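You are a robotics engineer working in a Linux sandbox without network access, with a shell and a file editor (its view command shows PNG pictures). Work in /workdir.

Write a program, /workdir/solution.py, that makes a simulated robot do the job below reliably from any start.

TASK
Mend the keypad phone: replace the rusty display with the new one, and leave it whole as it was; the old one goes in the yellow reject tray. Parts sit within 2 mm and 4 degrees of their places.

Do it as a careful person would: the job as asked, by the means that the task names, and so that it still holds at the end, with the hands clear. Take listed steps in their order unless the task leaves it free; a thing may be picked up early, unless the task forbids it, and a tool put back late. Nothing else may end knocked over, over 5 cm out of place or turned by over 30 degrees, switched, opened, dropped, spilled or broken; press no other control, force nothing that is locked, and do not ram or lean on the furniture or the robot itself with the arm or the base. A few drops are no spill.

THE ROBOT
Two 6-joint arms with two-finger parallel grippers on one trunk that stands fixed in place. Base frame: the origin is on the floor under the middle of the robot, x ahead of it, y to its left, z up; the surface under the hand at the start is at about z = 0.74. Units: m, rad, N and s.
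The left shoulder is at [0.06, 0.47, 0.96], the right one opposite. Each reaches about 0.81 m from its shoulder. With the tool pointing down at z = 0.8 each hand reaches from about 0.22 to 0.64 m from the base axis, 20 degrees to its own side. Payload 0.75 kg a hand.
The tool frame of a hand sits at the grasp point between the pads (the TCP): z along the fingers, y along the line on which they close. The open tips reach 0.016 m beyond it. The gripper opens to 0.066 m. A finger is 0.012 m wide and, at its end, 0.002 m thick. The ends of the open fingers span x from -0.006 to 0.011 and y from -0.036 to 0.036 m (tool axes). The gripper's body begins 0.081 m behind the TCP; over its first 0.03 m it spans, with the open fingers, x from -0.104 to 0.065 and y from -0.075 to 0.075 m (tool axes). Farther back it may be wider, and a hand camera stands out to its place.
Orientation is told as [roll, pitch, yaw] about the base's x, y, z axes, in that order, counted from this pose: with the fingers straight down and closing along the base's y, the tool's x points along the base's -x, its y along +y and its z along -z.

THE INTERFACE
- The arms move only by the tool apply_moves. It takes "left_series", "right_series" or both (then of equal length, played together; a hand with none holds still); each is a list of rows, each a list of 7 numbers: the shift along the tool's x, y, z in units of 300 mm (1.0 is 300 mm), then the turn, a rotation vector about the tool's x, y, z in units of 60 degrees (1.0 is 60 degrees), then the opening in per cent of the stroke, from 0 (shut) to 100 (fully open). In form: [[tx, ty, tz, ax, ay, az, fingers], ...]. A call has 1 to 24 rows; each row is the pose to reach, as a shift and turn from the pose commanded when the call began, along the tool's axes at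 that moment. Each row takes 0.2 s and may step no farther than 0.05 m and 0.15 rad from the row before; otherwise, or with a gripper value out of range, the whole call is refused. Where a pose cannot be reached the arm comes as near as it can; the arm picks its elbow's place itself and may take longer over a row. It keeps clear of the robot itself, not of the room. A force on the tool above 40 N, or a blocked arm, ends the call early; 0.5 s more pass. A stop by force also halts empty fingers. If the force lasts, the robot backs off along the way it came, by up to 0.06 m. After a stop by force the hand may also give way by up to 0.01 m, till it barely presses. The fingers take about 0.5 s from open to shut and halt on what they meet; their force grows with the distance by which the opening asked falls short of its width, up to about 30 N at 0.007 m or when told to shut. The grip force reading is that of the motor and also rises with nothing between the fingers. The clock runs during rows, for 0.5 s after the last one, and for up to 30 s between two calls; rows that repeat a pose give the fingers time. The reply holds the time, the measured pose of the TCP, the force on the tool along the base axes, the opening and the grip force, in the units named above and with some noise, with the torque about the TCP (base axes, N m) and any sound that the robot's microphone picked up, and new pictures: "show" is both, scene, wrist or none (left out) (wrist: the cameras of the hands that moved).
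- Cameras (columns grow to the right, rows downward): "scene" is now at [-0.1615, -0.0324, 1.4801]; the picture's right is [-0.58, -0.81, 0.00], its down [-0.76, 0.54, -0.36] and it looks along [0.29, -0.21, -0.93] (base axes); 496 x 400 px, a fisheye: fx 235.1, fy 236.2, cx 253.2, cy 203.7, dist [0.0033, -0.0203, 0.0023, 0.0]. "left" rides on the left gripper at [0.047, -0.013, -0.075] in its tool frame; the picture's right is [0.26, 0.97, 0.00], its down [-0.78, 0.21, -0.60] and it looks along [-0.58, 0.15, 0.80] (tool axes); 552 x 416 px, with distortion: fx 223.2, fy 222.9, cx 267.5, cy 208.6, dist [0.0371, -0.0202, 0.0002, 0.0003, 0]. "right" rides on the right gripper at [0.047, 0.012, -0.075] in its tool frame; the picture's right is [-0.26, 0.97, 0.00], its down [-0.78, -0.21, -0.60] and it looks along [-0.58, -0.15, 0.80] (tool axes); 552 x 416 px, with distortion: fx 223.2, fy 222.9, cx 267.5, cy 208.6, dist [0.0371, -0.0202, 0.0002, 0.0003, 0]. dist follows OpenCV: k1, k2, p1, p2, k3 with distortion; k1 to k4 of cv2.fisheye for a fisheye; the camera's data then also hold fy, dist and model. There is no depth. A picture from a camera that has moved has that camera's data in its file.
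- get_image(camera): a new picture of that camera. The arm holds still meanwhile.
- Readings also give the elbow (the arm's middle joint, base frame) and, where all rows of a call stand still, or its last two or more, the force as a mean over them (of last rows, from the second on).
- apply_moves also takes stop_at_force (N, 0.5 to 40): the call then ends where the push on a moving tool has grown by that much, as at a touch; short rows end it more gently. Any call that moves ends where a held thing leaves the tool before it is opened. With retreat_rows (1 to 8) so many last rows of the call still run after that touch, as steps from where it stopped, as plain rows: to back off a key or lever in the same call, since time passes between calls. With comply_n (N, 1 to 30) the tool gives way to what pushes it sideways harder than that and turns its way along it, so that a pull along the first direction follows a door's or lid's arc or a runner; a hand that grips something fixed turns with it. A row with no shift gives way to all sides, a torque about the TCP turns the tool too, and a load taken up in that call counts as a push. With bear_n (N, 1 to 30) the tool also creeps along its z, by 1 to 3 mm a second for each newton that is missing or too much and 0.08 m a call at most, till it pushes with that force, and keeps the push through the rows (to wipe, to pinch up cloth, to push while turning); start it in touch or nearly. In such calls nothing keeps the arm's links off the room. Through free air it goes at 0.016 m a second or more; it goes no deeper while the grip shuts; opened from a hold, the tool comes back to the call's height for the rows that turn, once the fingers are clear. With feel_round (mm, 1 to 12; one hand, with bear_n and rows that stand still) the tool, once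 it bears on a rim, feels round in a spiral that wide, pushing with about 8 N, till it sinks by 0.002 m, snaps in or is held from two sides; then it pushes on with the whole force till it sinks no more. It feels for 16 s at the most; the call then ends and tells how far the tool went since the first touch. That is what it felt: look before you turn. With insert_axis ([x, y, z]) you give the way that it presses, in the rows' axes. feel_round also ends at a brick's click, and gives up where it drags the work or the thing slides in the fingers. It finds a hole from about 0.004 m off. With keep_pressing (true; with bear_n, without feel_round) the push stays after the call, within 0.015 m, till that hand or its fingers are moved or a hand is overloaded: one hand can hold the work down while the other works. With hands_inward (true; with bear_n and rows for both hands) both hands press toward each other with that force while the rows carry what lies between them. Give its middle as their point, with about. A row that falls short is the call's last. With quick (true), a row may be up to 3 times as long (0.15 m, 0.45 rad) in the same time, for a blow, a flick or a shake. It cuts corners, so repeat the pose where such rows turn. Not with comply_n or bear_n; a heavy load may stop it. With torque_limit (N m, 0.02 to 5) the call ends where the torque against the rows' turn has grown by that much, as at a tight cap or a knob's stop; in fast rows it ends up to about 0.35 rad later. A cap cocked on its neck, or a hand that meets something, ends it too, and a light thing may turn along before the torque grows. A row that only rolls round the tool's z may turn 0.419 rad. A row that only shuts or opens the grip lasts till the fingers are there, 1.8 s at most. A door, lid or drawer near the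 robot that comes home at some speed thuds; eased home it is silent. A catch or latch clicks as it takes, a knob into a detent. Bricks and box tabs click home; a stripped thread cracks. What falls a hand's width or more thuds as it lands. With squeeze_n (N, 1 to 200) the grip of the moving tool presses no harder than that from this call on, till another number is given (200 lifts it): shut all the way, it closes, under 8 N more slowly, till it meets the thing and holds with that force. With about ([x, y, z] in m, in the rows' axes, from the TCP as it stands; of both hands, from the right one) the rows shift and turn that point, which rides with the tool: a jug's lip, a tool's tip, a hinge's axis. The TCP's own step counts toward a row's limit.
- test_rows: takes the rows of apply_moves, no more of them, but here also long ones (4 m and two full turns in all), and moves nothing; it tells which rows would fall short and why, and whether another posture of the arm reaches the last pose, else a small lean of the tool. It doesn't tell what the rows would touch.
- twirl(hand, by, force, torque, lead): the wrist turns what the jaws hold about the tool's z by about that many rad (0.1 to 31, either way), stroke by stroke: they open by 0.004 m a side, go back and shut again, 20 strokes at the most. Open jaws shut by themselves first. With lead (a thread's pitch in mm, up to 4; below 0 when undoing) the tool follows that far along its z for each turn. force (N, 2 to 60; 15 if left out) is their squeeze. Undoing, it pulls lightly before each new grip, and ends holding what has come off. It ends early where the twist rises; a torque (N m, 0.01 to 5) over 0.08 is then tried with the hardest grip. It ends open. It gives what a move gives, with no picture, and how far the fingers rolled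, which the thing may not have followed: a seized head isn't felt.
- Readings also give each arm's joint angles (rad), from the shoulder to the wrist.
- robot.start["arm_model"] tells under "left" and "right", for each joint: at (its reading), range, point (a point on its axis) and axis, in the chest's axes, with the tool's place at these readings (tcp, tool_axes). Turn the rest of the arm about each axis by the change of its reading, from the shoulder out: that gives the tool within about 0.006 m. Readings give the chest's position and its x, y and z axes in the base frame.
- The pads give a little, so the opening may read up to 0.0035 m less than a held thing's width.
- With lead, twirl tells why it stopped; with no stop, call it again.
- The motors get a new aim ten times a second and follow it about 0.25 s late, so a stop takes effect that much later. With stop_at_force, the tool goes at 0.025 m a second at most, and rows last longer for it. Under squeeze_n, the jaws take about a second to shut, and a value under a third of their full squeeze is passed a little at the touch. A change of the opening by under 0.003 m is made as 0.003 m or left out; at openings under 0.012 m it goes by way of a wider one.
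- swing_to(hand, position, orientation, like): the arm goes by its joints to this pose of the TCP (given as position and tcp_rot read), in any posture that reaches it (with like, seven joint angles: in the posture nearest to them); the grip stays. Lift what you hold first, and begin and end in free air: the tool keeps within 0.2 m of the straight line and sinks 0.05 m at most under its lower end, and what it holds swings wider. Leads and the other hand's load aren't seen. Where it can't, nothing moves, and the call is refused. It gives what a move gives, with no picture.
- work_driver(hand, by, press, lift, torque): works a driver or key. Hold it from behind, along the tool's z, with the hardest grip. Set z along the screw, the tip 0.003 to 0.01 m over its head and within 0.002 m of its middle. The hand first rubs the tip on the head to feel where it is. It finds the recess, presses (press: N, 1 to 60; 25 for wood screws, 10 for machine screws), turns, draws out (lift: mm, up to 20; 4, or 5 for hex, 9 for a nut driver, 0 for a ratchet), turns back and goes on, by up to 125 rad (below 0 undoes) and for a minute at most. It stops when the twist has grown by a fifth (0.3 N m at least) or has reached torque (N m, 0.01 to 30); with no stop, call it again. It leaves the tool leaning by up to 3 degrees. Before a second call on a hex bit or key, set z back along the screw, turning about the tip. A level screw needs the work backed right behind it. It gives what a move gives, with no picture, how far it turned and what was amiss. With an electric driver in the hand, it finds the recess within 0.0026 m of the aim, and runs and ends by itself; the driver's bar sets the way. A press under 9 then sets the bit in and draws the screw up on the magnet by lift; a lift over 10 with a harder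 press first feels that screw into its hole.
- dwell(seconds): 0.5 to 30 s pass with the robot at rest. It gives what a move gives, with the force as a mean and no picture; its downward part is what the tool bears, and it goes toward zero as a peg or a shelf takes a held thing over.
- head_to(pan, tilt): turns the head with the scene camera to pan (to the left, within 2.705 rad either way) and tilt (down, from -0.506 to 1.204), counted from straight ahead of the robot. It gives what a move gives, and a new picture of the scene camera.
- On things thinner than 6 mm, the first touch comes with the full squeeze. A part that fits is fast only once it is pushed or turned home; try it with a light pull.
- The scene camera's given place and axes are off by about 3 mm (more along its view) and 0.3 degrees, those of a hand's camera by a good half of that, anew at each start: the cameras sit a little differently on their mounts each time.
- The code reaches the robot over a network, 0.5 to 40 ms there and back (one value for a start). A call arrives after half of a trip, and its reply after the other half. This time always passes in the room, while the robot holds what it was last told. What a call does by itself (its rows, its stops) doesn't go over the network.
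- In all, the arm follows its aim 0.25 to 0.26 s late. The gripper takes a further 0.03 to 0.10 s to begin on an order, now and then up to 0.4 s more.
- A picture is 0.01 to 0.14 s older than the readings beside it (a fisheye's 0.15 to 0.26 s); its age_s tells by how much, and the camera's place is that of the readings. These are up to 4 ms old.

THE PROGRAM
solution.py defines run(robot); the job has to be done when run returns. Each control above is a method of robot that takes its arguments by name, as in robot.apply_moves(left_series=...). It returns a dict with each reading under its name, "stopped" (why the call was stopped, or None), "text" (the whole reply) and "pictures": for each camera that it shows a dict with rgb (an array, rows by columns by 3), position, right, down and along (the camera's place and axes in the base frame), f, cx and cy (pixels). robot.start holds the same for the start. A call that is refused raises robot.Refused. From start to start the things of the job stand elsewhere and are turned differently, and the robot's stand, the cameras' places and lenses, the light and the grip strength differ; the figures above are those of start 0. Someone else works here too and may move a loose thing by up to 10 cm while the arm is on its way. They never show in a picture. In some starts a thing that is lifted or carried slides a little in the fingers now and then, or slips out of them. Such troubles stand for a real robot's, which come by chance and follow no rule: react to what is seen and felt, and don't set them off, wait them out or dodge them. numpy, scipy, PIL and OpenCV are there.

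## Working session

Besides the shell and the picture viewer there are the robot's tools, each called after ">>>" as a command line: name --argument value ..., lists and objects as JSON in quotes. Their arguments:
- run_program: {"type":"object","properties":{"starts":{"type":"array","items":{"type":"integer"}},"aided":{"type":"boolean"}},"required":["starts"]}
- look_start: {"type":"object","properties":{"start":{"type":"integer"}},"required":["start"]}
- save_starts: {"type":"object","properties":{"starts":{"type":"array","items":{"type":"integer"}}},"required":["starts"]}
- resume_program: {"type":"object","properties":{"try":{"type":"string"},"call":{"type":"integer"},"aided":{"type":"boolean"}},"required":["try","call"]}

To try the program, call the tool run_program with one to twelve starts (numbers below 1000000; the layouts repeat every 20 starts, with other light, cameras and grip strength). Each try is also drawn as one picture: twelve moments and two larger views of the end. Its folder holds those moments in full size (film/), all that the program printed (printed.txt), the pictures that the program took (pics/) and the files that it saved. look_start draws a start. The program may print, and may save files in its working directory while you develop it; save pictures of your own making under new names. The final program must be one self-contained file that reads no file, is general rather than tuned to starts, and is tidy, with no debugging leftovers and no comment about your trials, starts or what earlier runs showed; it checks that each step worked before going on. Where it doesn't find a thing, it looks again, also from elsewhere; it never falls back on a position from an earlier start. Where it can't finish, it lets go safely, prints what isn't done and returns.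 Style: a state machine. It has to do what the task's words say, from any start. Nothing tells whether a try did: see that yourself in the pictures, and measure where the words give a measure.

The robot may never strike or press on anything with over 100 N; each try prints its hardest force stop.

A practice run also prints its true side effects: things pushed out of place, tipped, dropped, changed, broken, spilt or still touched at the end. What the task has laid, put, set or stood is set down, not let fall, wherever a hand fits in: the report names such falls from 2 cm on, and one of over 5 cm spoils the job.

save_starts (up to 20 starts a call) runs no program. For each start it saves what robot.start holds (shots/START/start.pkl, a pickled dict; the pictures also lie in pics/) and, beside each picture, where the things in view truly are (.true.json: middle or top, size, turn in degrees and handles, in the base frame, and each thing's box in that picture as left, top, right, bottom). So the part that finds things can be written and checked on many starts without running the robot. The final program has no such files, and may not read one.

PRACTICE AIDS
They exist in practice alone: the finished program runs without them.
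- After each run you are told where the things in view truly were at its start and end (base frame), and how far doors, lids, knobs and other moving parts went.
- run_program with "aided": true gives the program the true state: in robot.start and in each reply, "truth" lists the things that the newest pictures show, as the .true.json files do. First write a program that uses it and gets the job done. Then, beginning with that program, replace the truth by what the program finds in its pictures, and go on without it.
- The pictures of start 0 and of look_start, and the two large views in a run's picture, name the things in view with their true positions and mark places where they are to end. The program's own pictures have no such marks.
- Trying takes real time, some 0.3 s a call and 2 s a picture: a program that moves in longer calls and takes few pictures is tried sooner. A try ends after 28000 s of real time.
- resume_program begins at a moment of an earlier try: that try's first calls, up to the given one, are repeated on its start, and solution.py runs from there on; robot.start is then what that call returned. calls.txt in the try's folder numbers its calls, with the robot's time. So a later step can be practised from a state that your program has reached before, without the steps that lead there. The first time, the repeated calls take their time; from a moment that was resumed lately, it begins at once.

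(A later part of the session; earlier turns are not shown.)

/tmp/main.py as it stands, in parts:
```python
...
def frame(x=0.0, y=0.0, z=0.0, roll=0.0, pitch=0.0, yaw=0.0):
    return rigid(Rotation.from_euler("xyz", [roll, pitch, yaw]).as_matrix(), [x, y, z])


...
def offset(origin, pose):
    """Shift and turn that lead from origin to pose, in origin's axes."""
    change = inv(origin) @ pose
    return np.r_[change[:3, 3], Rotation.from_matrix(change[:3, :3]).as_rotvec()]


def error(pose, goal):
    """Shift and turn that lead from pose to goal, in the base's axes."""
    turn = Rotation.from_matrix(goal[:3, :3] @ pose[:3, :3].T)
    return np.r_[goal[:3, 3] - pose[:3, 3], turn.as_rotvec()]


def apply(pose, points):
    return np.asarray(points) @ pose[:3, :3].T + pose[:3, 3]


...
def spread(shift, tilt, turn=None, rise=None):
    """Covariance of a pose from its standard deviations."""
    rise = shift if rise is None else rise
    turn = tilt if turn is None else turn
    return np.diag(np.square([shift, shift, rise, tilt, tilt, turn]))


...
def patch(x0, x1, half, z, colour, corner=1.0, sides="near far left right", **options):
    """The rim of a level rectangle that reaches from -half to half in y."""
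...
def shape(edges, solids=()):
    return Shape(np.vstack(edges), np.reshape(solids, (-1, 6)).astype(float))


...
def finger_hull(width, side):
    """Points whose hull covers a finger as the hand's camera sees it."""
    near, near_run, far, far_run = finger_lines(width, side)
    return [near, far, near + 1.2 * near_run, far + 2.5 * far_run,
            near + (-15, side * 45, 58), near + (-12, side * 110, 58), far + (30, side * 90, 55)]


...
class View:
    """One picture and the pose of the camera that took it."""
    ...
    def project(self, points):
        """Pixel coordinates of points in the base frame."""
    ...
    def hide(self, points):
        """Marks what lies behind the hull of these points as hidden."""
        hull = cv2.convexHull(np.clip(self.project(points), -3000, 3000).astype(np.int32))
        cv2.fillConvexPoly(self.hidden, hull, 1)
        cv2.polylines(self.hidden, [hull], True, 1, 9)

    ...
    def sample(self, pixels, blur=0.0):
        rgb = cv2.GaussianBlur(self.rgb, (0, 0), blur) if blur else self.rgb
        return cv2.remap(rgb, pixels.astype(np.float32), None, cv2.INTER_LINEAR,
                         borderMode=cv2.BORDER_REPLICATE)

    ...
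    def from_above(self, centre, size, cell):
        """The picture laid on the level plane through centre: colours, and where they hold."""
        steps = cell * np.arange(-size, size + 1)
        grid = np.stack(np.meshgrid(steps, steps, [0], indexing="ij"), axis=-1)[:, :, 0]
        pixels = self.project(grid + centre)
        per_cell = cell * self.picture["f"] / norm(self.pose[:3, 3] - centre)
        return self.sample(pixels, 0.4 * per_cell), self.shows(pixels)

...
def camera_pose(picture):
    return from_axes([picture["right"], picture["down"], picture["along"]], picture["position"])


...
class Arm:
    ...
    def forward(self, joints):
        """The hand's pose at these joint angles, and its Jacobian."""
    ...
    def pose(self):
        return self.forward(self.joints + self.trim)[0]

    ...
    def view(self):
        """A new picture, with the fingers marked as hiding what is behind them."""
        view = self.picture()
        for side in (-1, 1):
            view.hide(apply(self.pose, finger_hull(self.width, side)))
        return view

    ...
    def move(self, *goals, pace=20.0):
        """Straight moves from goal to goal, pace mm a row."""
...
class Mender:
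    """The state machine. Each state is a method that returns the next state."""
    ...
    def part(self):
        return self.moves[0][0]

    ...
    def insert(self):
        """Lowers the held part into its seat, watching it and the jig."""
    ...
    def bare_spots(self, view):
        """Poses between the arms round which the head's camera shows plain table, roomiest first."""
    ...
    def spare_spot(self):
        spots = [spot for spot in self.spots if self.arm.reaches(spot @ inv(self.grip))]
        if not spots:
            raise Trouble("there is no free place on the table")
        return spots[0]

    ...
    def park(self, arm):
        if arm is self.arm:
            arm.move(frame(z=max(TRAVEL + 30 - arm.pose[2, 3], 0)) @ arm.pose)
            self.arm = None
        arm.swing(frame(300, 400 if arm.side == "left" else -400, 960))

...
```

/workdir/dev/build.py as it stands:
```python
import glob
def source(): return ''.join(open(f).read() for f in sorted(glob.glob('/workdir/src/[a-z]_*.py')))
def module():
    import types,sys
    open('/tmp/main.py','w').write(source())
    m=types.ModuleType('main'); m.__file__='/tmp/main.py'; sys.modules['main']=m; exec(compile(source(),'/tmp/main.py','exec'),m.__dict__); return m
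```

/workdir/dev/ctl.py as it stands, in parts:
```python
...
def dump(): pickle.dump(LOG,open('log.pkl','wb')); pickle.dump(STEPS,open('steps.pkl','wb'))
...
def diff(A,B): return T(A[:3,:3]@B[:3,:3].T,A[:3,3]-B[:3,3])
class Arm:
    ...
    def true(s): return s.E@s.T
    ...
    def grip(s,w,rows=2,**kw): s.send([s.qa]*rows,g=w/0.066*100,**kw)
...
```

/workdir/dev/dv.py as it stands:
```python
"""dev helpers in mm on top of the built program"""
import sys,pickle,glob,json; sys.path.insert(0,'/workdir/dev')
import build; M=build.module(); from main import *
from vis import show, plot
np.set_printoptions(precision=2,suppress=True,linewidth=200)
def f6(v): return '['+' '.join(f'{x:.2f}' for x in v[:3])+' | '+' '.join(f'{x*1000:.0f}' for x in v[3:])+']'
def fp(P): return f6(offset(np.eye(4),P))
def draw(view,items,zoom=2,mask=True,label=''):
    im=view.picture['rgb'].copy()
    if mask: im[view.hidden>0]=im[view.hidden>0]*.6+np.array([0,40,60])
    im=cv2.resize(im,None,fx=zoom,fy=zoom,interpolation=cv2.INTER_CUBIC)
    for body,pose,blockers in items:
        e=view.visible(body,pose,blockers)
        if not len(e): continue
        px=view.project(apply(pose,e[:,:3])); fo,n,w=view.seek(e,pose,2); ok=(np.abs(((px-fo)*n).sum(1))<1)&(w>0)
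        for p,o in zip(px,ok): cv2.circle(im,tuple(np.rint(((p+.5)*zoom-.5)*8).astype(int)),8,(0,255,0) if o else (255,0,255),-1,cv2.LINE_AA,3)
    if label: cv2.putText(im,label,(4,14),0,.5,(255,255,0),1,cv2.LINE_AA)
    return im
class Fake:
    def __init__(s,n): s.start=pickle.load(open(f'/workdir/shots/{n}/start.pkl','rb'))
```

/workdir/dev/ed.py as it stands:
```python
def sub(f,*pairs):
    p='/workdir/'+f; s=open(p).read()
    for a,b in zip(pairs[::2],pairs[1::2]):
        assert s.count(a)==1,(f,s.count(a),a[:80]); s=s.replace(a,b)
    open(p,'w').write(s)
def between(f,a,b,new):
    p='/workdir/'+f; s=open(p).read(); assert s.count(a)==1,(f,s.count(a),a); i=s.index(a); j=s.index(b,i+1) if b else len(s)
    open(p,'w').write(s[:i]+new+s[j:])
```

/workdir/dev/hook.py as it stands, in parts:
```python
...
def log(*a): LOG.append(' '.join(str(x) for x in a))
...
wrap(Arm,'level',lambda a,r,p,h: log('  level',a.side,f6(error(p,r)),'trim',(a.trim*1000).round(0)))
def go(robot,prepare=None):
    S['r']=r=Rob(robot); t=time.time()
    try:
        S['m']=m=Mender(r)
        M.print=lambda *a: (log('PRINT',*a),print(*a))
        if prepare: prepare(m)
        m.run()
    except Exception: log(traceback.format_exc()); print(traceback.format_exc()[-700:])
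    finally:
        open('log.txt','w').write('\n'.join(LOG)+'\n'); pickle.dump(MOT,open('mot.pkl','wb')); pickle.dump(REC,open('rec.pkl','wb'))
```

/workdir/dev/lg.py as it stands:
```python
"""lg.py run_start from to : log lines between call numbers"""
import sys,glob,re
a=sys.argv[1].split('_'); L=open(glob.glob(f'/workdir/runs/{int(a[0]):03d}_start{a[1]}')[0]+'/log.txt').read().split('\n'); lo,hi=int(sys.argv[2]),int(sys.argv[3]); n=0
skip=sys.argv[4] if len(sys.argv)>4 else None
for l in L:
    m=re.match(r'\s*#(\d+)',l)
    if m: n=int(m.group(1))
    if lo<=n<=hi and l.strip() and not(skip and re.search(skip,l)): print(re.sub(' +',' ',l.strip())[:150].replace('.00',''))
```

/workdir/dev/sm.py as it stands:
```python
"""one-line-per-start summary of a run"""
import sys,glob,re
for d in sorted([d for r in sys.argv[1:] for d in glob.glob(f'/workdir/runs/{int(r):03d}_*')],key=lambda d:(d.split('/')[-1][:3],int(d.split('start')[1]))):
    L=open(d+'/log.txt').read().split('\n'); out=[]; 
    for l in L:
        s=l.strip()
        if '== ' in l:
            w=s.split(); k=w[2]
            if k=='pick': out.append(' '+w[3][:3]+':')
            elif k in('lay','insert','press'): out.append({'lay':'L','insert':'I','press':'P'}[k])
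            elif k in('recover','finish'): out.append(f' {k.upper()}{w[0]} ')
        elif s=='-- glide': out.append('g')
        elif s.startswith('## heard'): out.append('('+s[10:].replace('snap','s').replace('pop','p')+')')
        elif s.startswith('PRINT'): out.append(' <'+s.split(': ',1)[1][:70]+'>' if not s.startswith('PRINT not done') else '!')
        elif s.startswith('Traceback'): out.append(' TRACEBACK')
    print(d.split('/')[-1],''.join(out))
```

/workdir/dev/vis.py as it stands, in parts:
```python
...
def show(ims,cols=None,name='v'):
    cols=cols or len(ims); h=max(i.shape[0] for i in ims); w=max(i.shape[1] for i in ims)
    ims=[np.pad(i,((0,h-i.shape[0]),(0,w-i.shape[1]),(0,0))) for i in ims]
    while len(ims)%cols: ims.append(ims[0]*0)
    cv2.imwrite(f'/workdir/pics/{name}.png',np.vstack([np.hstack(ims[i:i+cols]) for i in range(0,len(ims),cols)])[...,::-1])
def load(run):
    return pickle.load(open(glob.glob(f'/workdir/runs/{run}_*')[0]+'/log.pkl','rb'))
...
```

View /workdir/pics/v.png

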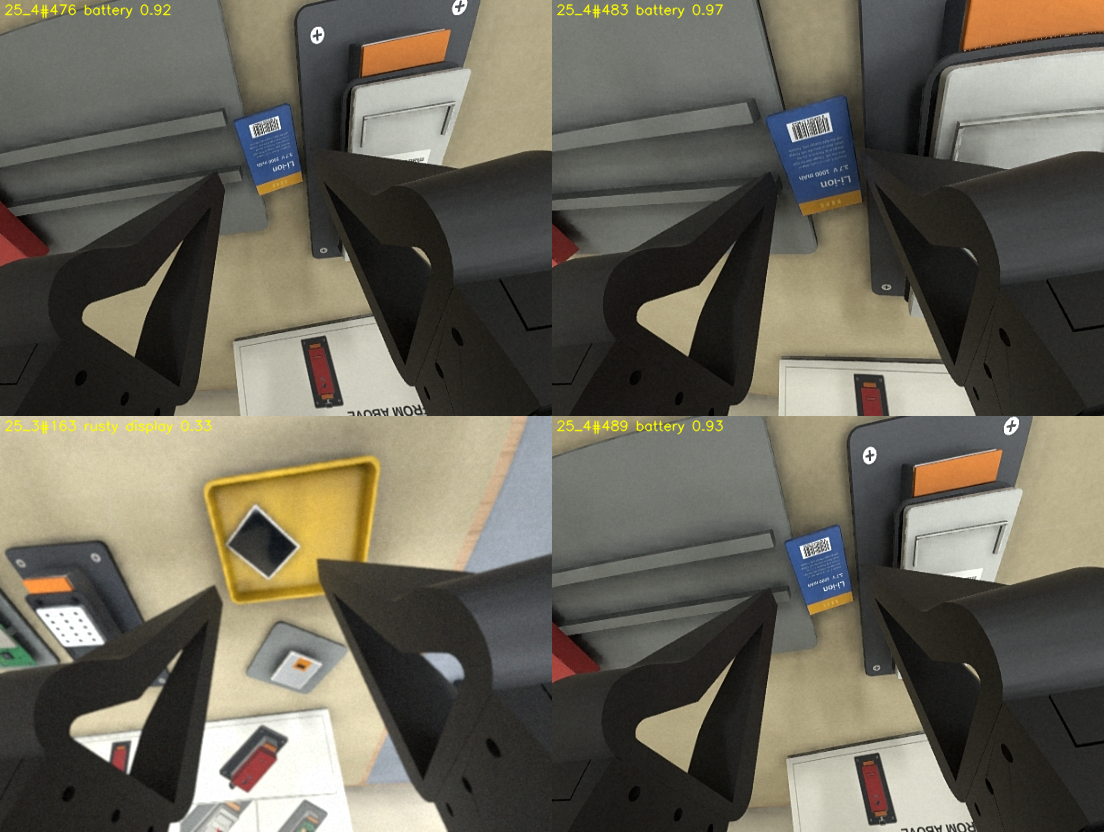

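```bash
cd /workdir; cat > /tmp/k.py <<'E'
import sys; sys.path.insert(0,'/workdir/dev')
from dv import *
r=Fake(0)
for s in ('right','left'):
    a=Arm(r,s,[]); print(s,'zero',a.zero,'\nlimits',a.limits.tolist(),'\npoints',a.points.round(0).tolist(),'\naxes',a.axes.round(2).tolist(),'\nrest',fp(a.rest),'mount',a.mount.round(2).tolist())
    print(fp(a.forward(np.zeros(6))[0]))
t=json.load(open(glob.glob('/workdir/shots/0/pics/*scene*.true.json')[0])); 
for x in (t if isinstance(t,list) else t['things']): print({k:v for k,v in x.items() if k!='box'})
E
python3 /tmp/k.py; cat runs/025_start4/printed.txt | head -20; ls runs/025_start4; cat dev/vis.py | head -30
```

```text
right zero [0.74 0.24 1.49 0.   1.42 0.73] 
limits [[-3.05433, 3.05433], [-1.81514, 1.22173], [0.03491, 3.10669], [-3.05433, 3.05433], [-1.8326, 2.19911], [-3.05433, 3.05433]] 
points [[60.0, -470.0, 912.0], [60.0, -470.0, 960.0], [156.0, -383.0, 1237.0], [302.0, -251.0, 1205.0], [376.0, -184.0, 1188.0], [374.0, -185.0, 1084.0]] 
axes [[0.0, 0.0, 1.0], [-0.67, 0.74, 0.0], [-0.67, 0.74, 0.0], [0.73, 0.66, -0.16], [-0.67, 0.74, 0.0], [-0.01, -0.01, -1.0]] 
rest [369.36 -186.12 972.74 | -8 13 2] mount [[0.26, 0.78, 0.58, -43.89], [0.97, -0.21, -0.15, 12.91], [0.0, 0.6, -0.8, 92.36], [0.0, 0.0, 0.0, 1.0]]
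[123.04 -470.27 1775.88 | -1 3141 -0]
left zero [0.94 0.45 1.15 0.   1.56 0.93] 
limits [[-3.05433, 3.05433], [-1.81514, 1.22173], [0.03491, 3.10669], [-3.05433, 3.05433], [-1.8326, 2.19911], [-3.05433, 3.05433]] 
points [[60.0, 470.0, 912.0], [60.0, 470.0, 960.0], [168.0, 322.0, 1205.0], [286.0, 160.0, 1201.0], [345.0, 80.0, 1198.0], [344.0, 81.0, 1094.0]] 
axes [[0.0, 0.0, -1.0], [0.81, 0.59, 0.0], [0.81, 0.59, 0.0], [-0.59, 0.81, 0.02], [0.81, 0.59, -0.0], [0.01, -0.01, 1.0]] 
rest [339.57 82.45 982.73 | 13 9 -5] mount [[-0.26, 0.78, 0.58, -43.41], [0.97, 0.21, 0.15, -12.24], [0.0, 0.6, -0.8, 90.53], [0.0, 0.0, 0.0, 1.0]]
[123.18 469.72 1775.99 | 2 3141 -0]
{'name': 'new display', 'centre': [0.464, 0.107, 0.757], 'size': [0.038, 0.046, 0.004], 'yaw': -99.0, 'tilt': 0, 'foot_top_z': [0.755, 0.759]}
{'name': 'front shell', 'centre': [0.385, -0.11, 0.771], 'size': [0.05, 0.116, 0.011], 'yaw': -90.0, 'tilt': 0, 'foot_top_z': [0.766, 0.777]}
{'name': 'battery cover', 'centre': [0.385, -0.11, 0.778], 'size': [0.05, 0.116, 0.016], 'yaw': -90.0, 'tilt': 0, 'foot_top_z': [0.77, 0.785]}
{'name': 'rejects', 'top': [0.305, 0.08, 0.744], 'size': [0.104, 0.084], 'yaw': -87.0}
{'name': 'yellow reject tray', 'centre': [0.305, 0.08, 0.751], 'size': [0.11, 0.09, 0.022], 'yaw': -87.0, 'tilt': 0, 'foot_top_z': [0.74, 0.762]}
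{'name': 'parts board', 'centre': [0.355, -0.31, 0.747], 'size': [0.25, 0.15, 0.015], 'yaw': -90.0, 'tilt': 0, 'foot_top_z': [0.74, 0.755]}
{'name': 'parts board', 'centre': [0.464, 0.107, 0.747], 'size': [0.09, 0.09, 0.015], 'yaw': -98.0, 'tilt': 0, 'foot_top_z': [0.74, 0.755]}
{'name': 'yellow small plug', 'centre': [0.431, 0.354, 0.744], 'size': [0.012, 0.008, 0.03], 'yaw': -90.0, 'tilt': 90, 'foot_top_z': [0.74, 0.748]}
{'name': 'leaflet', 'centre': [0.686, -0.011, 0.873], 'size': [0.42, 0.193, 0.265], 'yaw': -98.0, 'tilt': 0, 'foot_top_z': [0.74, 1.005]}
{'name': 'orange keypad phone', 'centre': [0.546, 0.328, 0.772], 'size': [0.048, 0.112, 0.014], 'yaw': -90.0, 'tilt': 0, 'foot_top_z': [0.765, 0.779]}
{'name': 'yellow lead', 'centre': [0.289, 0.375, 0.742], 'corners': [[0.409, 0.354, 0.744], [0.405, 0.396, 0.744], [0.187, 0.39, 0.742], [0.189, 0.357, 0.742]], 'top_z': 0.744}
{'name': 'yellow wide plug', 'centre': [0.431, 0.396, 0.744], 'size': [0.016, 0.009, 0.037], 'yaw': -90.0, 'tilt': 90, 'foot_top_z': [0.74, 0.749]}
battery to jig: the right arm stopped: stopped in row 14 (right hand): the held thing left the tool; the commanded pose is now the measured one
battery to jig: the fingers did not close on it
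battery to jig: the fingers did not close on it
battery to jig: the fingers did not close on it
battery to jig: the fingers did not close on it
not done: battery to jig
not done: cover to jig
calls.txt
film
film.png
log.txt
mot.pkl
pics
printed.txt
rec.pkl
solution.py
import numpy as np, cv2, pickle, glob, json
from scipy.spatial.transform import Rotation as Rot
from scipy.optimize import least_squares
np.set_printoptions(precision=4, suppress=True, linewidth=200)
R0 = np.diag([-1.0, 1.0, -1.0])
def rpy2R(r): return Rot.from_euler('xyz', r).as_matrix() @ R0
def T(R=None,p=(0,0,0)):
    M=np.eye(4); M[:3,3]=p
    if R is not None: M[:3,:3]=R
    return M
def twist(v): return T(Rot.from_rotvec(v[3:]).as_matrix(),v[:3])
def untwist(M): return np.r_[M[:3,3],Rot.from_matrix(M[:3,:3]).as_rotvec()]
inv=np.linalg.inv
def ap(M,P): return np.asarray(P)@M[:3,:3].T+M[:3,3]
def fmt(M):
    v=untwist(M); return '['+' '.join(f'{x*1000:.2f}' for x in v[:3])+' | '+' '.join(f'{np.degrees(x):.2f}' for x in v[3:])+']'
class Cam:
    def __init__(s,d):
        s.rgb=d['rgb']; s.f=d['f']; s.fy=d['fy']; s.cx=d['cx']; s.cy=d['cy']; s.k=np.array(d['dist'],float)
        R=np.array([d['right'],d['down'],d['along']]).T; U,_,V=np.linalg.svd(R)
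        s.T=T(U@V,d['position']); s.K=np.array([[s.f,0,s.cx],[0,s.fy,s.cy],[0,0,1]])
    def px(s,P):
        P=np.asarray(P); z=np.maximum(P[...,2],1e-4); x=P[...,0]/z; y=P[...,1]/z; r2=x*x+y*y; k=s.k
        rc=np.minimum(r2,3.0); g=1+k[0]*rc+k[1]*rc*rc+k[4]*rc**3
        return np.stack([s.f*(x*g+2*k[2]*x*y+k[3]*(r2+2*x*x))+s.cx, s.fy*(y*g+k[2]*(r2+2*y*y)+2*k[3]*x*y)+s.cy],-1)
    def ray(s,uv):
        n=cv2.undistortPointsIter(np.array(uv,float).reshape(-1,1,2),s.K,s.k,None,None,(3,50,1e-9)).reshape(-1,2)
        return np.c_[n,np.ones(len(n))]
    def onz(s,Tc,uv,z):
        d=s.ray(uv)@Tc[:3,:3].T; return Tc[:3,3]+d*((z-Tc[2,3])/d[:,2])[:,None]
```

```bash
cd /workdir; cat > /tmp/k.py <<'E'
import sys; sys.path.insert(0,'/workdir/dev')
from dv import *
r=Fake(0)
for s,sg in (('right',-1),('left',1)):
    a=Arm(r,s,[]); a.drive=lambda path: (setattr(a,'path',np.array(path)),setattr(a,'joints',path[-1]))
    for x,z in ((330,880),(400,880),(450,880)):
      for spin in (0,np.pi/2,-np.pi/2):
        a.joints=a.zero.copy(); a.move(frame(380,sg*170,880))
        g=frame(x,0,z,yaw=-sg*np.pi/2)@frame(pitch=-np.pi/2)@frame(yaw=spin)
        try: a.move(g@frame(z=60),g); p=a.path; print(s,x,z,f'{spin:.1f}',p[-1],'min',p.min(0)[3:],'max',p.max(0)[3:],'step',np.abs(np.diff(p,axis=0)).max().round(2),len(p),f6(error(a.pose,g)))
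        except Trouble as t: print(s,x,z,spin,t)
E
python3 /tmp/k.py
```

```text
right 330 880 0.0 [ 0.76  0.7   1.99  2.27  1.26 -2.8 ] min [ 0.    0.22 -2.85] max [2.33 1.36 0.71] step 0.48 31 [-0.00 0.00 0.00 | 0 0 0]
right 330 880 1.5707963267948966 the right arm does not reach that far
right 330 880 -1.6 [ 0.75  0.71  1.97  2.27  1.26 -1.22] min [ 0.07  0.69 -1.28] max [2.27 1.37 0.7 ] step 0.17 24 [-0.00 0.00 0.00 | 0 0 0]
right 400 880 0.0 [ 0.64  0.78  1.75  2.12  1.22 -2.64] min [ 0.    0.27 -2.69] max [2.16 1.32 0.71] step 0.39 31 [-0.00 0.00 0.00 | 0 0 0]
right 400 880 1.5707963267948966 the right arm does not reach that far
right 400 880 -1.6 [ 0.64  0.8   1.74  2.12  1.23 -1.06] min [ 0.07  0.75 -1.11] max [2.12 1.33 0.7 ] step 0.15 24 [-0.00 0.00 0.00 | 0 0 0]
right 450 880 0.0 [ 0.58  0.87  1.55  2.03  1.2  -2.51] min [ 0.    0.31 -2.56] max [2.05 1.3  0.7 ] step 0.34 31 [-0.00 0.00 0.00 | 0 0 0]
right 450 880 1.5707963267948966 the right arm does not reach that far
right 450 880 -1.6 [ 0.57  0.88  1.53  2.02  1.2  -0.93] min [ 0.07  0.79 -0.99] max [2.02 1.3  0.69] step 0.13 24 [-0.00 0.00 0.00 | 0 0 0]
left 330 880 0.0 [ 0.76  0.69  1.99  2.27  1.26 -2.8 ] min [ 0.    0.22 -2.85] max [2.33 1.37 0.71] step 0.47 31 [-0.00 -0.00 0.00 | -0 0 -0]
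left 330 880 1.6 [ 0.75  0.71  1.98  2.27  1.27 -1.23] min [ 0.07  0.69 -1.28] max [2.27 1.37 0.7 ] step 0.16 24 [-0.00 -0.00 0.00 | -0 0 -0]
left 330 880 -1.5707963267948966 the left arm does not reach that far
left 400 880 0.0 [ 0.64  0.78  1.75  2.12  1.22 -2.64] min [ 0.    0.27 -2.69] max [2.16 1.32 0.7 ] step 0.39 31 [-0.00 -0.00 0.00 | -0 0 -0]
left 400 880 1.6 [ 0.64  0.8   1.74  2.12  1.23 -1.06] min [ 0.07  0.75 -1.11] max [2.12 1.33 0.7 ] step 0.15 24 [-0.00 -0.00 0.00 | -0 0 -0]
left 400 880 -1.5707963267948966 the left arm does not reach that far
left 450 880 0.0 [ 0.58  0.87  1.55  2.03  1.2  -2.51] min [ 0.    0.31 -2.56] max [2.05 1.3  0.7 ] step 0.34 31 [-0.00 -0.00 0.00 | -0 0 -0]
left 450 880 1.6 [ 0.57  0.88  1.54  2.02  1.2  -0.93] min [ 0.07  0.79 -0.99] max [2.02 1.31 0.69] step 0.13 24 [-0.00 -0.00 0.00 | -0 0 -0]
left 450 880 -1.5707963267948966 the left arm does not reach that far
```

```bash
cd /workdir; python3 - <<'E'
import sys; sys.path.insert(0,'dev')
from ed import *
sub('dev/hook.py',"    finally:\n","    finally:\n        if quiet: robot.head_to(pan=2.7,tilt=-0.5)\n","def go(robot,prepare=None):","def go(robot,prepare=None,quiet=True):")
E
cat > dev/x2.py <<'E'
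"""show every part's underside to the left camera"""
from hook import *
SH=[]
def prepare(m):
    lay=Mender.lay; done=set()
    m.moves=m.moves[:5]
    def lay2():
        if m.part not in done and m.arm.side=='right':
            done.add(m.part); R,L=m.arms; back=R.pose
            R.move(frame(z=880-R.pose[2,3])@R.pose); up=R.pose
            P=frame(350,0,890,roll=np.pi/2)
            R.move(P@inv(m.grip)); log('held',fp(R.pose@m.grip),R.width,R.force)
            B=R.pose@m.grip@frame(roll=np.pi)
            L.move(frame(350,170,900))
            for x,z in ((-10,70),(15,35),(20,15)):
                L.move(B@frame(x,0,z)); v=L.view(); v2=R.view()
                SH.append(dict(name=m.part.name,pic=v.picture,cam=v.pose,hand=L.pose,width=L.width,back=B,rpic=v2.picture,rcam=v2.pose,grip=m.grip,rhand=R.pose))
            L.move(B@frame(z=80),frame(350,170,900)); m.park(L)
            R.move(up); R.move(back)
            pickle.dump(SH,open('sh.pkl','wb'))
        if m.part.name=='board' and 'b' not in done:
            done.add('b'); m.ground=None; m.goal=m.spare_spot()
        return lay(m)
    m.lay=lay2
E
cat > solution.py <<'E'
import sys; sys.path.insert(0,'/workdir/dev')
import hook,x2
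def run(robot): hook.go(robot,x2.prepare)
E
```

```text
(no output)
```

>>> run_program --starts '[0,2]' --aided true

```text
start 0: the program ran to its end; ended at 405 s after 296 calls; force stops 0; side effects: none; picture: runs/026_start0/film.png
truly, at the start (base frame, m): new display middle [0.464, 0.107, 0.757], turned -99.0 degrees; front shell middle [0.385, -0.11, 0.771], turned -90.0 degrees; battery cover middle [0.385, -0.11, 0.778], turned -90.0 degrees; rejects top [0.305, 0.08, 0.744], turned -87.0 degrees; yellow reject tray middle [0.305, 0.08, 0.751], turned -87.0 degrees; parts board middle [0.355, -0.31, 0.747], turned -90.0 degrees; parts board middle [0.464, 0.107, 0.747], turned -98.0 degrees; yellow small plug middle [0.431, 0.354, 0.744], turned -90.0 degrees; leaflet middle [0.686, -0.011, 0.873], turned -98.0 degrees; orange keypad phone middle [0.546, 0.328, 0.772], turned -90.0 degrees; yellow lead middle [0.289, 0.375, 0.742]; yellow wide plug middle [0.431, 0.396, 0.744], turned -90.0 degrees
truly, at the end (base frame, m): new display middle [0.464, 0.107, 0.757], turned -99.0 degrees; phone board middle [0.361, -0.215, 0.757], turned -90.0 degrees; blue battery middle [0.355, -0.333, 0.758], turned -91.0 degrees; front shell middle [0.385, -0.11, 0.771], turned -90.0 degrees; inner chassis middle [0.354, -0.275, 0.76], turned -90.0 degrees; battery cover middle [0.353, -0.394, 0.763], turned -90.0 degrees; rusty display middle [0.305, 0.081, 0.746], turned -178.0 degrees; rejects top [0.305, 0.08, 0.744], turned -87.0 degrees; parts board middle [0.355, -0.31, 0.747], turned -90.0 degrees; yellow reject tray middle [0.305, 0.08, 0.751], turned -87.0 degrees; parts board middle [0.464, 0.107, 0.747], turned -98.0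 degrees

start 2: the program ran to its end; ended at 390 s after 288 calls; force stops 0; side effects: none; picture: runs/026_start2/film.png
truly, at the start (base frame, m): new display middle [0.479, 0.134, 0.757], turned -94.0 degrees; front shell middle [0.385, -0.06, 0.771], turned -90.0 degrees; battery cover middle [0.385, -0.06, 0.778], turned -90.0 degrees; rejects top [0.305, 0.13, 0.744], turned -87.0 degrees; yellow reject tray middle [0.305, 0.13, 0.751], turned -87.0 degrees; parts board middle [0.479, 0.134, 0.747], turned -93.0 degrees; parts board middle [0.355, -0.26, 0.747], turned -90.0 degrees; leaflet middle [0.672, 0.06, 0.873], turned -91.0 degrees; yellow small plug middle [0.431, 0.404, 0.744], turned -90.0 degrees; orange keypad phone middle [0.546, 0.378, 0.772], turned -90.0 degrees; yellow lead middle [0.289, 0.425, 0.742]; yellow wide plug middle [0.431, 0.446, 0.744], turned -90.0 degrees; purple phone middle [0.567, 0.466, 0.772], turned -90.0 degrees; brown pin plug middle [0.435, 0.522, 0.744], turned -90.0 degrees
truly, at the end (base frame, m): phone board middle [0.361, -0.165, 0.757], turned -90.0 degrees; blue battery middle [0.354, -0.283, 0.758], turned -90.0 degrees; front shell middle [0.385, -0.06, 0.771], turned -90.0 degrees; inner chassis middle [0.355, -0.226, 0.76], turned -90.0 degrees; battery cover middle [0.352, -0.344, 0.763], turned -90.0 degrees; rusty display middle [0.307, 0.133, 0.746], turned -39.0 degrees; rejects top [0.305, 0.13, 0.744], turned -87.0 degrees; yellow lead middle [0.289, 0.425, 0.742]; yellow small plug middle [0.431, 0.404, 0.744], turned -90.0 degrees; yellow wide plug middle [0.431, 0.446, 0.744], turned -90.0 degrees; parts board middle [0.355, -0.26, 0.747], turned -90.0 degrees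; brown pin plug middle [0.435, 0.522, 0.744], turned -90.0 degrees; orange keypad phone middle [0.546, 0.378, 0.772], turned -90.0 degrees; purple phone middle [0.567, 0.466, 0.772], turned -90.0 degrees; yellow reject tray middle [0.305, 0.13, 0.751], turned -87.0 degrees; green phone middle [0.564, 0.554, 0.772], turned -90.0 degrees
board to rails: there is no free place on the table
rusty display to reject tray: the right arm stopped: stopped in row 17 (right hand): the held thing left the tool; the commanded pose is now the measured one
```

```bash
cd /workdir; sed -i '/if quiet: robot.head_to/d; s/,quiet=True//' dev/hook.py; python3 dev/sm.py 26; grep -h "^held" runs/026_start0/log.txt; cat > /tmp/k.py <<'E'
import sys; sys.path.insert(0,'/workdir/dev')
from dv import *
SH=pickle.load(open('/workdir/runs/026_start0/sh.pkl','rb'))
ims=[]
for e in SH[1::3]:
    im=cv2.resize(e['pic']['rgb'][20:340,120:440],None,fx=1.5,fy=1.5,interpolation=cv2.INTER_CUBIC); ims.append(im)
ims.append(cv2.resize(SH[0]['pic']['rgb'],(480,480)))
show(ims,3)
E
python3 /tmp/k.py
```

```text
026_start0  cov:(p)L bat:L cha:(p)L boa:L boa:L rus:L FINISH#292 
026_start2  cov:(p)L bat:L cha:(p)L boa: <there is no free place on the table> RECOVER#192 L rus:L <the right arm stopped: stopped in row 17 (right hand): the held thing > RECOVER#276  FINISH#284 
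held [349.85 0.59 890.62 | 1568 5 3] 49.0 [-1.5 -1.2  1.2]
held [350.54 0.57 889.89 | 1569 -3 3] 32.9 [-1.4 -2.3  1. ]
held [349.79 0.40 890.91 | 1567 0 8] 44.8 [-2.2 -2.4  1.8]
held [350.52 0.83 891.05 | 1571 3 4] 40.9 [-1.1 -2.   1.4]
held [349.69 1.45 890.87 | 1569 -4 5] 36.900000000000006 [-1.6 -1.2  1.2]
```

View /workdir/pics/v.png

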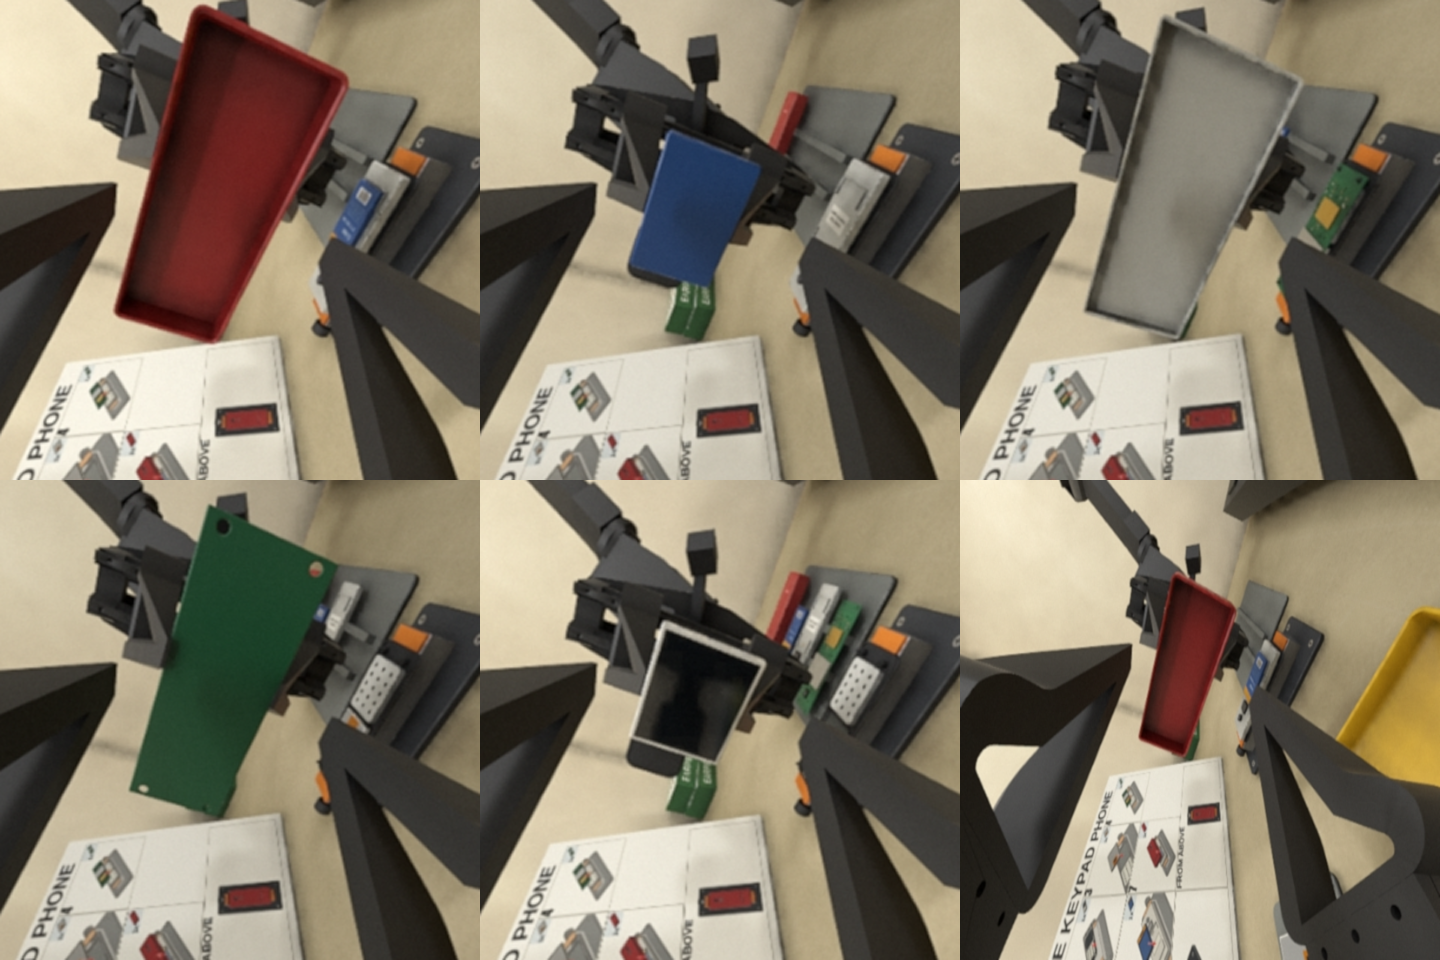

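```bash
cd /workdir; grep -n "== pick board" -A32 runs/026_start0/log.txt | tail -34 | grep -v "^.*#.* board ok" | cut -c1-120 | head -24; cat > /tmp/k.py <<'E'
import sys; sys.path.insert(0,'/workdir/dev')
from dv import *
B={'cover':shape([patch(-58,58,25,0,RED,5)]),'battery':shape([patch(-26.5,26.5,17,0,BLUE)]),'chassis':shape([patch(-56,56,23,0,PALE,3)]),'board':shape([patch(-54,54,21,0,GREEN)]),'rusty display':shape([patch(-23.1,23.1,19.15,0,PALE)])}
ims=[]
for run in ('026_start0',):
  SH=pickle.load(open(f'/workdir/runs/{run}/sh.pkl','rb'))
  for i,e in enumerate(SH):
    v=View(e['pic'],e['cam'])
    for s in (-1,1): v.hide(apply(e['hand'],finger_hull(e['width'],s)))
    b=B[e['name']]
    fs=[v.fit(b,e['back']@frame(x,y,z),spread(8,.1),(),12) for x in (-12,-6,0,6,12) for y in (-12,-6,0,6,12) for z in (-8,0,8)]
    f=max(fs,key=lambda f:f.score*min(1,f.count/30))
    print(e['name'],f'{f.score:.2f}/{f.count}',f6(offset(e['back'],f.pose)))
    if i%3==1:
        L=64 if e['name'] in('cover','chassis','board') else 32
        g=np.stack(np.meshgrid(np.arange(-L,L,.2),np.arange(30,-30,-.2),[0]),-1)[:,:,0]
        im=np.clip(v.sample(v.project(apply(f.pose,g))),0,255).astype(np.uint8); ims.append(im)
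        m=im.astype(float).mean(2)
        print('  y-prof',m[20:55,len(m[0])//4:len(m[0])//4+40].mean(1)[::2].round().astype(int),'| from y=26 step .4')
        h={'cover':58,'chassis':56,'rusty display':23,'battery':26.5,'board':54}[e['name']]; k=int((L-h-1)/.2)
        print('  x-prof',m[130:170,k:k+30].mean(0)[::2].round().astype(int),m[130:170,::-1][:,k:k+30].mean(0)[::2].round().astype(int))
show([ims[0],ims[2],ims[3],np.hstack([ims[1],ims[4]])],2)
E
python3 /tmp/k.py
```

```text
--
214:#206 == pick board > rails
215-  plan right -0.00  [359.62 -222.26 754.49 | -4 3 -32]
216-  open 48 -> 47.9 [391.55 -1.28 818.99 | -5 3 7] f [ 2.6  3.5 -0.7]
217-  move [0.71 -0.75 0.05 | -1 1 1] f [-2.9 -3.6  0.7]
219-  move [0.20 1.29 0.18 | 0 -4 3] f [-3.9 -4.2  1.5]
221-  move [-0.78 -0.57 -0.45 | -1 -2 2] f [ 0.1 -0.2  0.5]
223-  steer [-0.75 -0.24 2.64 | -5 -0 3] f [-5.1 -6.3  5.4]
225-  open 0 -> 40.9 [407.67 -0.79 742.32 | -1 -7 4] f [4.1 5.  2.5]
227-  -- lift
228-  move [0.22 -0.00 -0.66 | 0 2 -1] f [ 2.2  4.3 -2.2]
229-  move [-1.25 -2.01 -1.37 | -7 2 1] f [ 3.4  3.4 -2.5]
230-#219 == lay board > rails
231-  move [0.82 0.07 0.86 | 1 -2 -4] f [-0.1  0.5 -2.7]
232-  move [1.00 -0.04 -0.82 | 2 -0 1] f [ 3.1  2.4 -1.8]
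234-    #222 rails ok 1.00/41 n1 [349.07 -316.02 740.95 | -2 3 -33]
235-  -- touch_down
236-  move [-1.00 -2.63 -1.25 | -6 5 2] f [-0.5 -1.1  0.4]
237-  steer [0.61 0.67 0.46 | -7 7 2] f [-2.  -1.5  0.3]
238-  steer [0.19 0.74 0.19 | -10 9 2] f [-1.4 -1.9  0.8]
239-  steer [0.24 0.32 0.40 | -10 11 4] f [-1.6 -1.   1. ]
240-  steer [0.71 0.36 -0.06 | -10 11 4] f [-1.2 -1.1  1.3]
241-  steer [0.31 0.26 0.47 | -7 8 4] f [0.8 0.6 1.1]
242-  steer [0.40 0.30 1.49 | -2 3 5] f [-1.3 -1.6 13.5]
cover 0.70/146 [13.69 -1.99 16.53 | 19 -31 -108]
cover 0.71/125 [5.87 -1.55 13.56 | 28 -44 -105]
  y-prof [78 78 75 69 66 74 84 82 67 47 36 35 34 34 33 32 31 28] | from y=26 step .4
  x-prof [46 46 46 46 46 47 47 48 48 49 50 51 52 52 52] [41 42 42 42 42 43 43 43 43 44 44 45 45 46 46]
cover 0.80/120 [8.36 -1.69 13.76 | -2 -51 -105]
battery 0.46/84 [8.10 -0.56 15.13 | 18 -27 -95]
battery 0.50/84 [11.34 -1.02 12.72 | 25 -25 -92]
  y-prof [25 25 27 30 34 34 33 30 29 29 28 28 29 28 28 28 28 28] | from y=26 step .4
  x-prof [136 136 135 133 129 126 124 116  95  62  33  22  21  21  20] [55 55 54 54 54 53 53 53 53 53 52 52 52 52 52]
battery 0.57/84 [14.50 -1.43 12.30 | 9 -55 -99]
chassis 0.68/146 [11.88 4.66 -4.37 | -18 0 -100]
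chassis 0.57/145 [11.46 4.14 -2.07 | -1 -51 -102]
  y-prof [ 56  54  55  59  64  69  76  88 103 117 127 125 113  99  92  90  90  90] | from y=26 step .4
  x-prof [ 54  64  90 113 120 120 121 121 122 122 122 122 122 123 124] [114 114 114 113 113 113 113 113 113 113 113 113 113 113 113]
chassis 0.52/105 [-12.43 6.39 -1.46 | 19 -69 -100]
board 0.60/146 [12.87 -1.02 13.33 | 31 -14 -97]
board 0.67/119 [-0.95 0.38 11.51 | 23 -36 -98]
  y-prof [97 95 92 88 85 83 82 81 80 79 78 76 72 69 67 67 67 67] | from y=26 step .4
  x-prof [44 44 44 44 44 44 44 44 44 44 44 44 45 45 45] [45 45 45 45 45 45 44 44 44 44 45 45 45 45 45]
board 0.74/142 [18.71 -1.67 12.29 | 18 -55 -98]
rusty display 0.57/80 [15.15 -1.25 16.32 | 25 -15 -99]
rusty display 0.43/76 [-19.99 0.10 11.98 | 74 -11 -86]
  y-prof [97 96 96 95 95 95 95 95 95 95 95 96 96 96 96 96 96 96] | from y=26 step .4
  x-prof [ 58  59  78 117 131 130 130 131 131 132 132 132 132 132 132] [ 19  45  83 115 132 137 136 124  98  62  34  23  20  20  22]
rusty display 0.51/73 [-16.22 -2.35 -8.15 | 74 -3 -82]
```

```bash
cd /workdir; python3 dev/lg.py 25_3 161 176 | cut -c1-130; python3 dev/lg.py 26_2 274 284 'move|steer'| cut -c1-130; cat > /tmp/k.py <<'E'
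import sys; sys.path.insert(0,'/workdir/dev')
from dv import *
ims=[]
for run in ('026_start2','025_start3','025_start1'):
    f=sorted(glob.glob(f'/workdir/runs/{run}/pics/*scene.png'))[1]; d=json.load(open(f[:-4]+'.json')); 
    st=Fake(int(run[-1])).start['pictures']['scene']; pic={**st,'rgb':cv2.imread(f)[...,::-1].copy()}
    v=View(pic,camera_pose(pic)); rgb,ok=v.from_above(np.array([350,0,TABLE]),220,2)
    im=np.ascontiguousarray(np.clip(rgb,0,255).astype(np.uint8)[::-1,::-1])
    for p in Mender.bare_spots(None,v): cv2.circle(im,(int(220-p[1,3]/2),int(220-(p[0,3]-350)/2)),1,(255,0,0),-1)
    for y in (-470,470): cv2.circle(im,(int(220-y/2),int(220-(60-350)/2)),294,(0,0,255),1)
    ims.append(im)
show(ims,3)
E
python3 /tmp/k.py
```

```text
#161 == look rusty display > reject tray
move [-1.35 -0.02 0.08 | -2 -4 2] f [ 3. 5.8 -1.6]
#163 rusty display NO 0.33/165 n7 [312.70 -4.01 772.12 | 11 -1 -873] T[309 8] z744 y225 t180
move [0.08 0.02 -0.50 | -5 3 -0] f [ 1. 0.1 -1. ]
move [-0.97 -0.26 -1.51 | -2 -1 1] f [-2.3 4.2 -0.4]
#167 rusty display NO 0.42/165 n7 [305.14 1.31 771.36 | 22 4 -742] T[309 8] z744 y225 t180
move [-1.22 0.89 -1.29 | -3 2 -0] f [ 0.1 -1. -1.8]
move [0.79 0.35 1.05 | 6 1 -2] f [-2.4 4.8 -0.2]
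#172 rusty display ok 0.66/165 n7 [445.33 35.22 751.26 | -61 14 2647] T[309 8] z744 y225 t180
PRINT rusty display to reject tray: the left arm does not reach that far
#172 == recover rusty display > reject tray
-- release
open 45 -> 45.0 [421.15 42.17 818.11 | 5 1 -452] f [ 2.5 -2.4 -0.5]
move [-0.44 0.12 -0.39 | 1 3 -0] f [-0.1 -0.7 -1.9]
#175 == look rusty display > reject tray
PRINT rusty display to reject tray: the left arm does not reach that far
#175 == recover rusty display > reject tray
-- release
open 45 -> 45.0 [421.39 41.31 842.99 | 2 -3 -452] f [ 4.7 -3.5 0. ]
move [-0.36 0.33 -1.09 | 2 4 -0] f [ 0.7 0.1 -1.2]
#274 == lay rusty display > reject tray
## STOP stopped in row 17 (right hand): the held thing left the tool; the commanded pose is now the measured one
PRINT rusty display to reject tray: the right arm stopped: stopped in row 17 (right hand): the held thing left the tool; the comma
#276 == recover rusty display > reject tray
-- release
open 45 -> 44.6 [309.11 131.36 794.46 | 153 -326 842] f [ 0.6 0.8 -0.7]
#279 == look rusty display > reject tray
#283 rusty display ok 0.98/187 n7 [311.22 132.97 741.92 | 7 -34 860] T[307 133] z744 y51 t0
#284 reject tray ok 1/106 n1 [309.01 129.68 738.99 | 17 -9 31] T[305 130] z740 y3 t0
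#284 == finish
```

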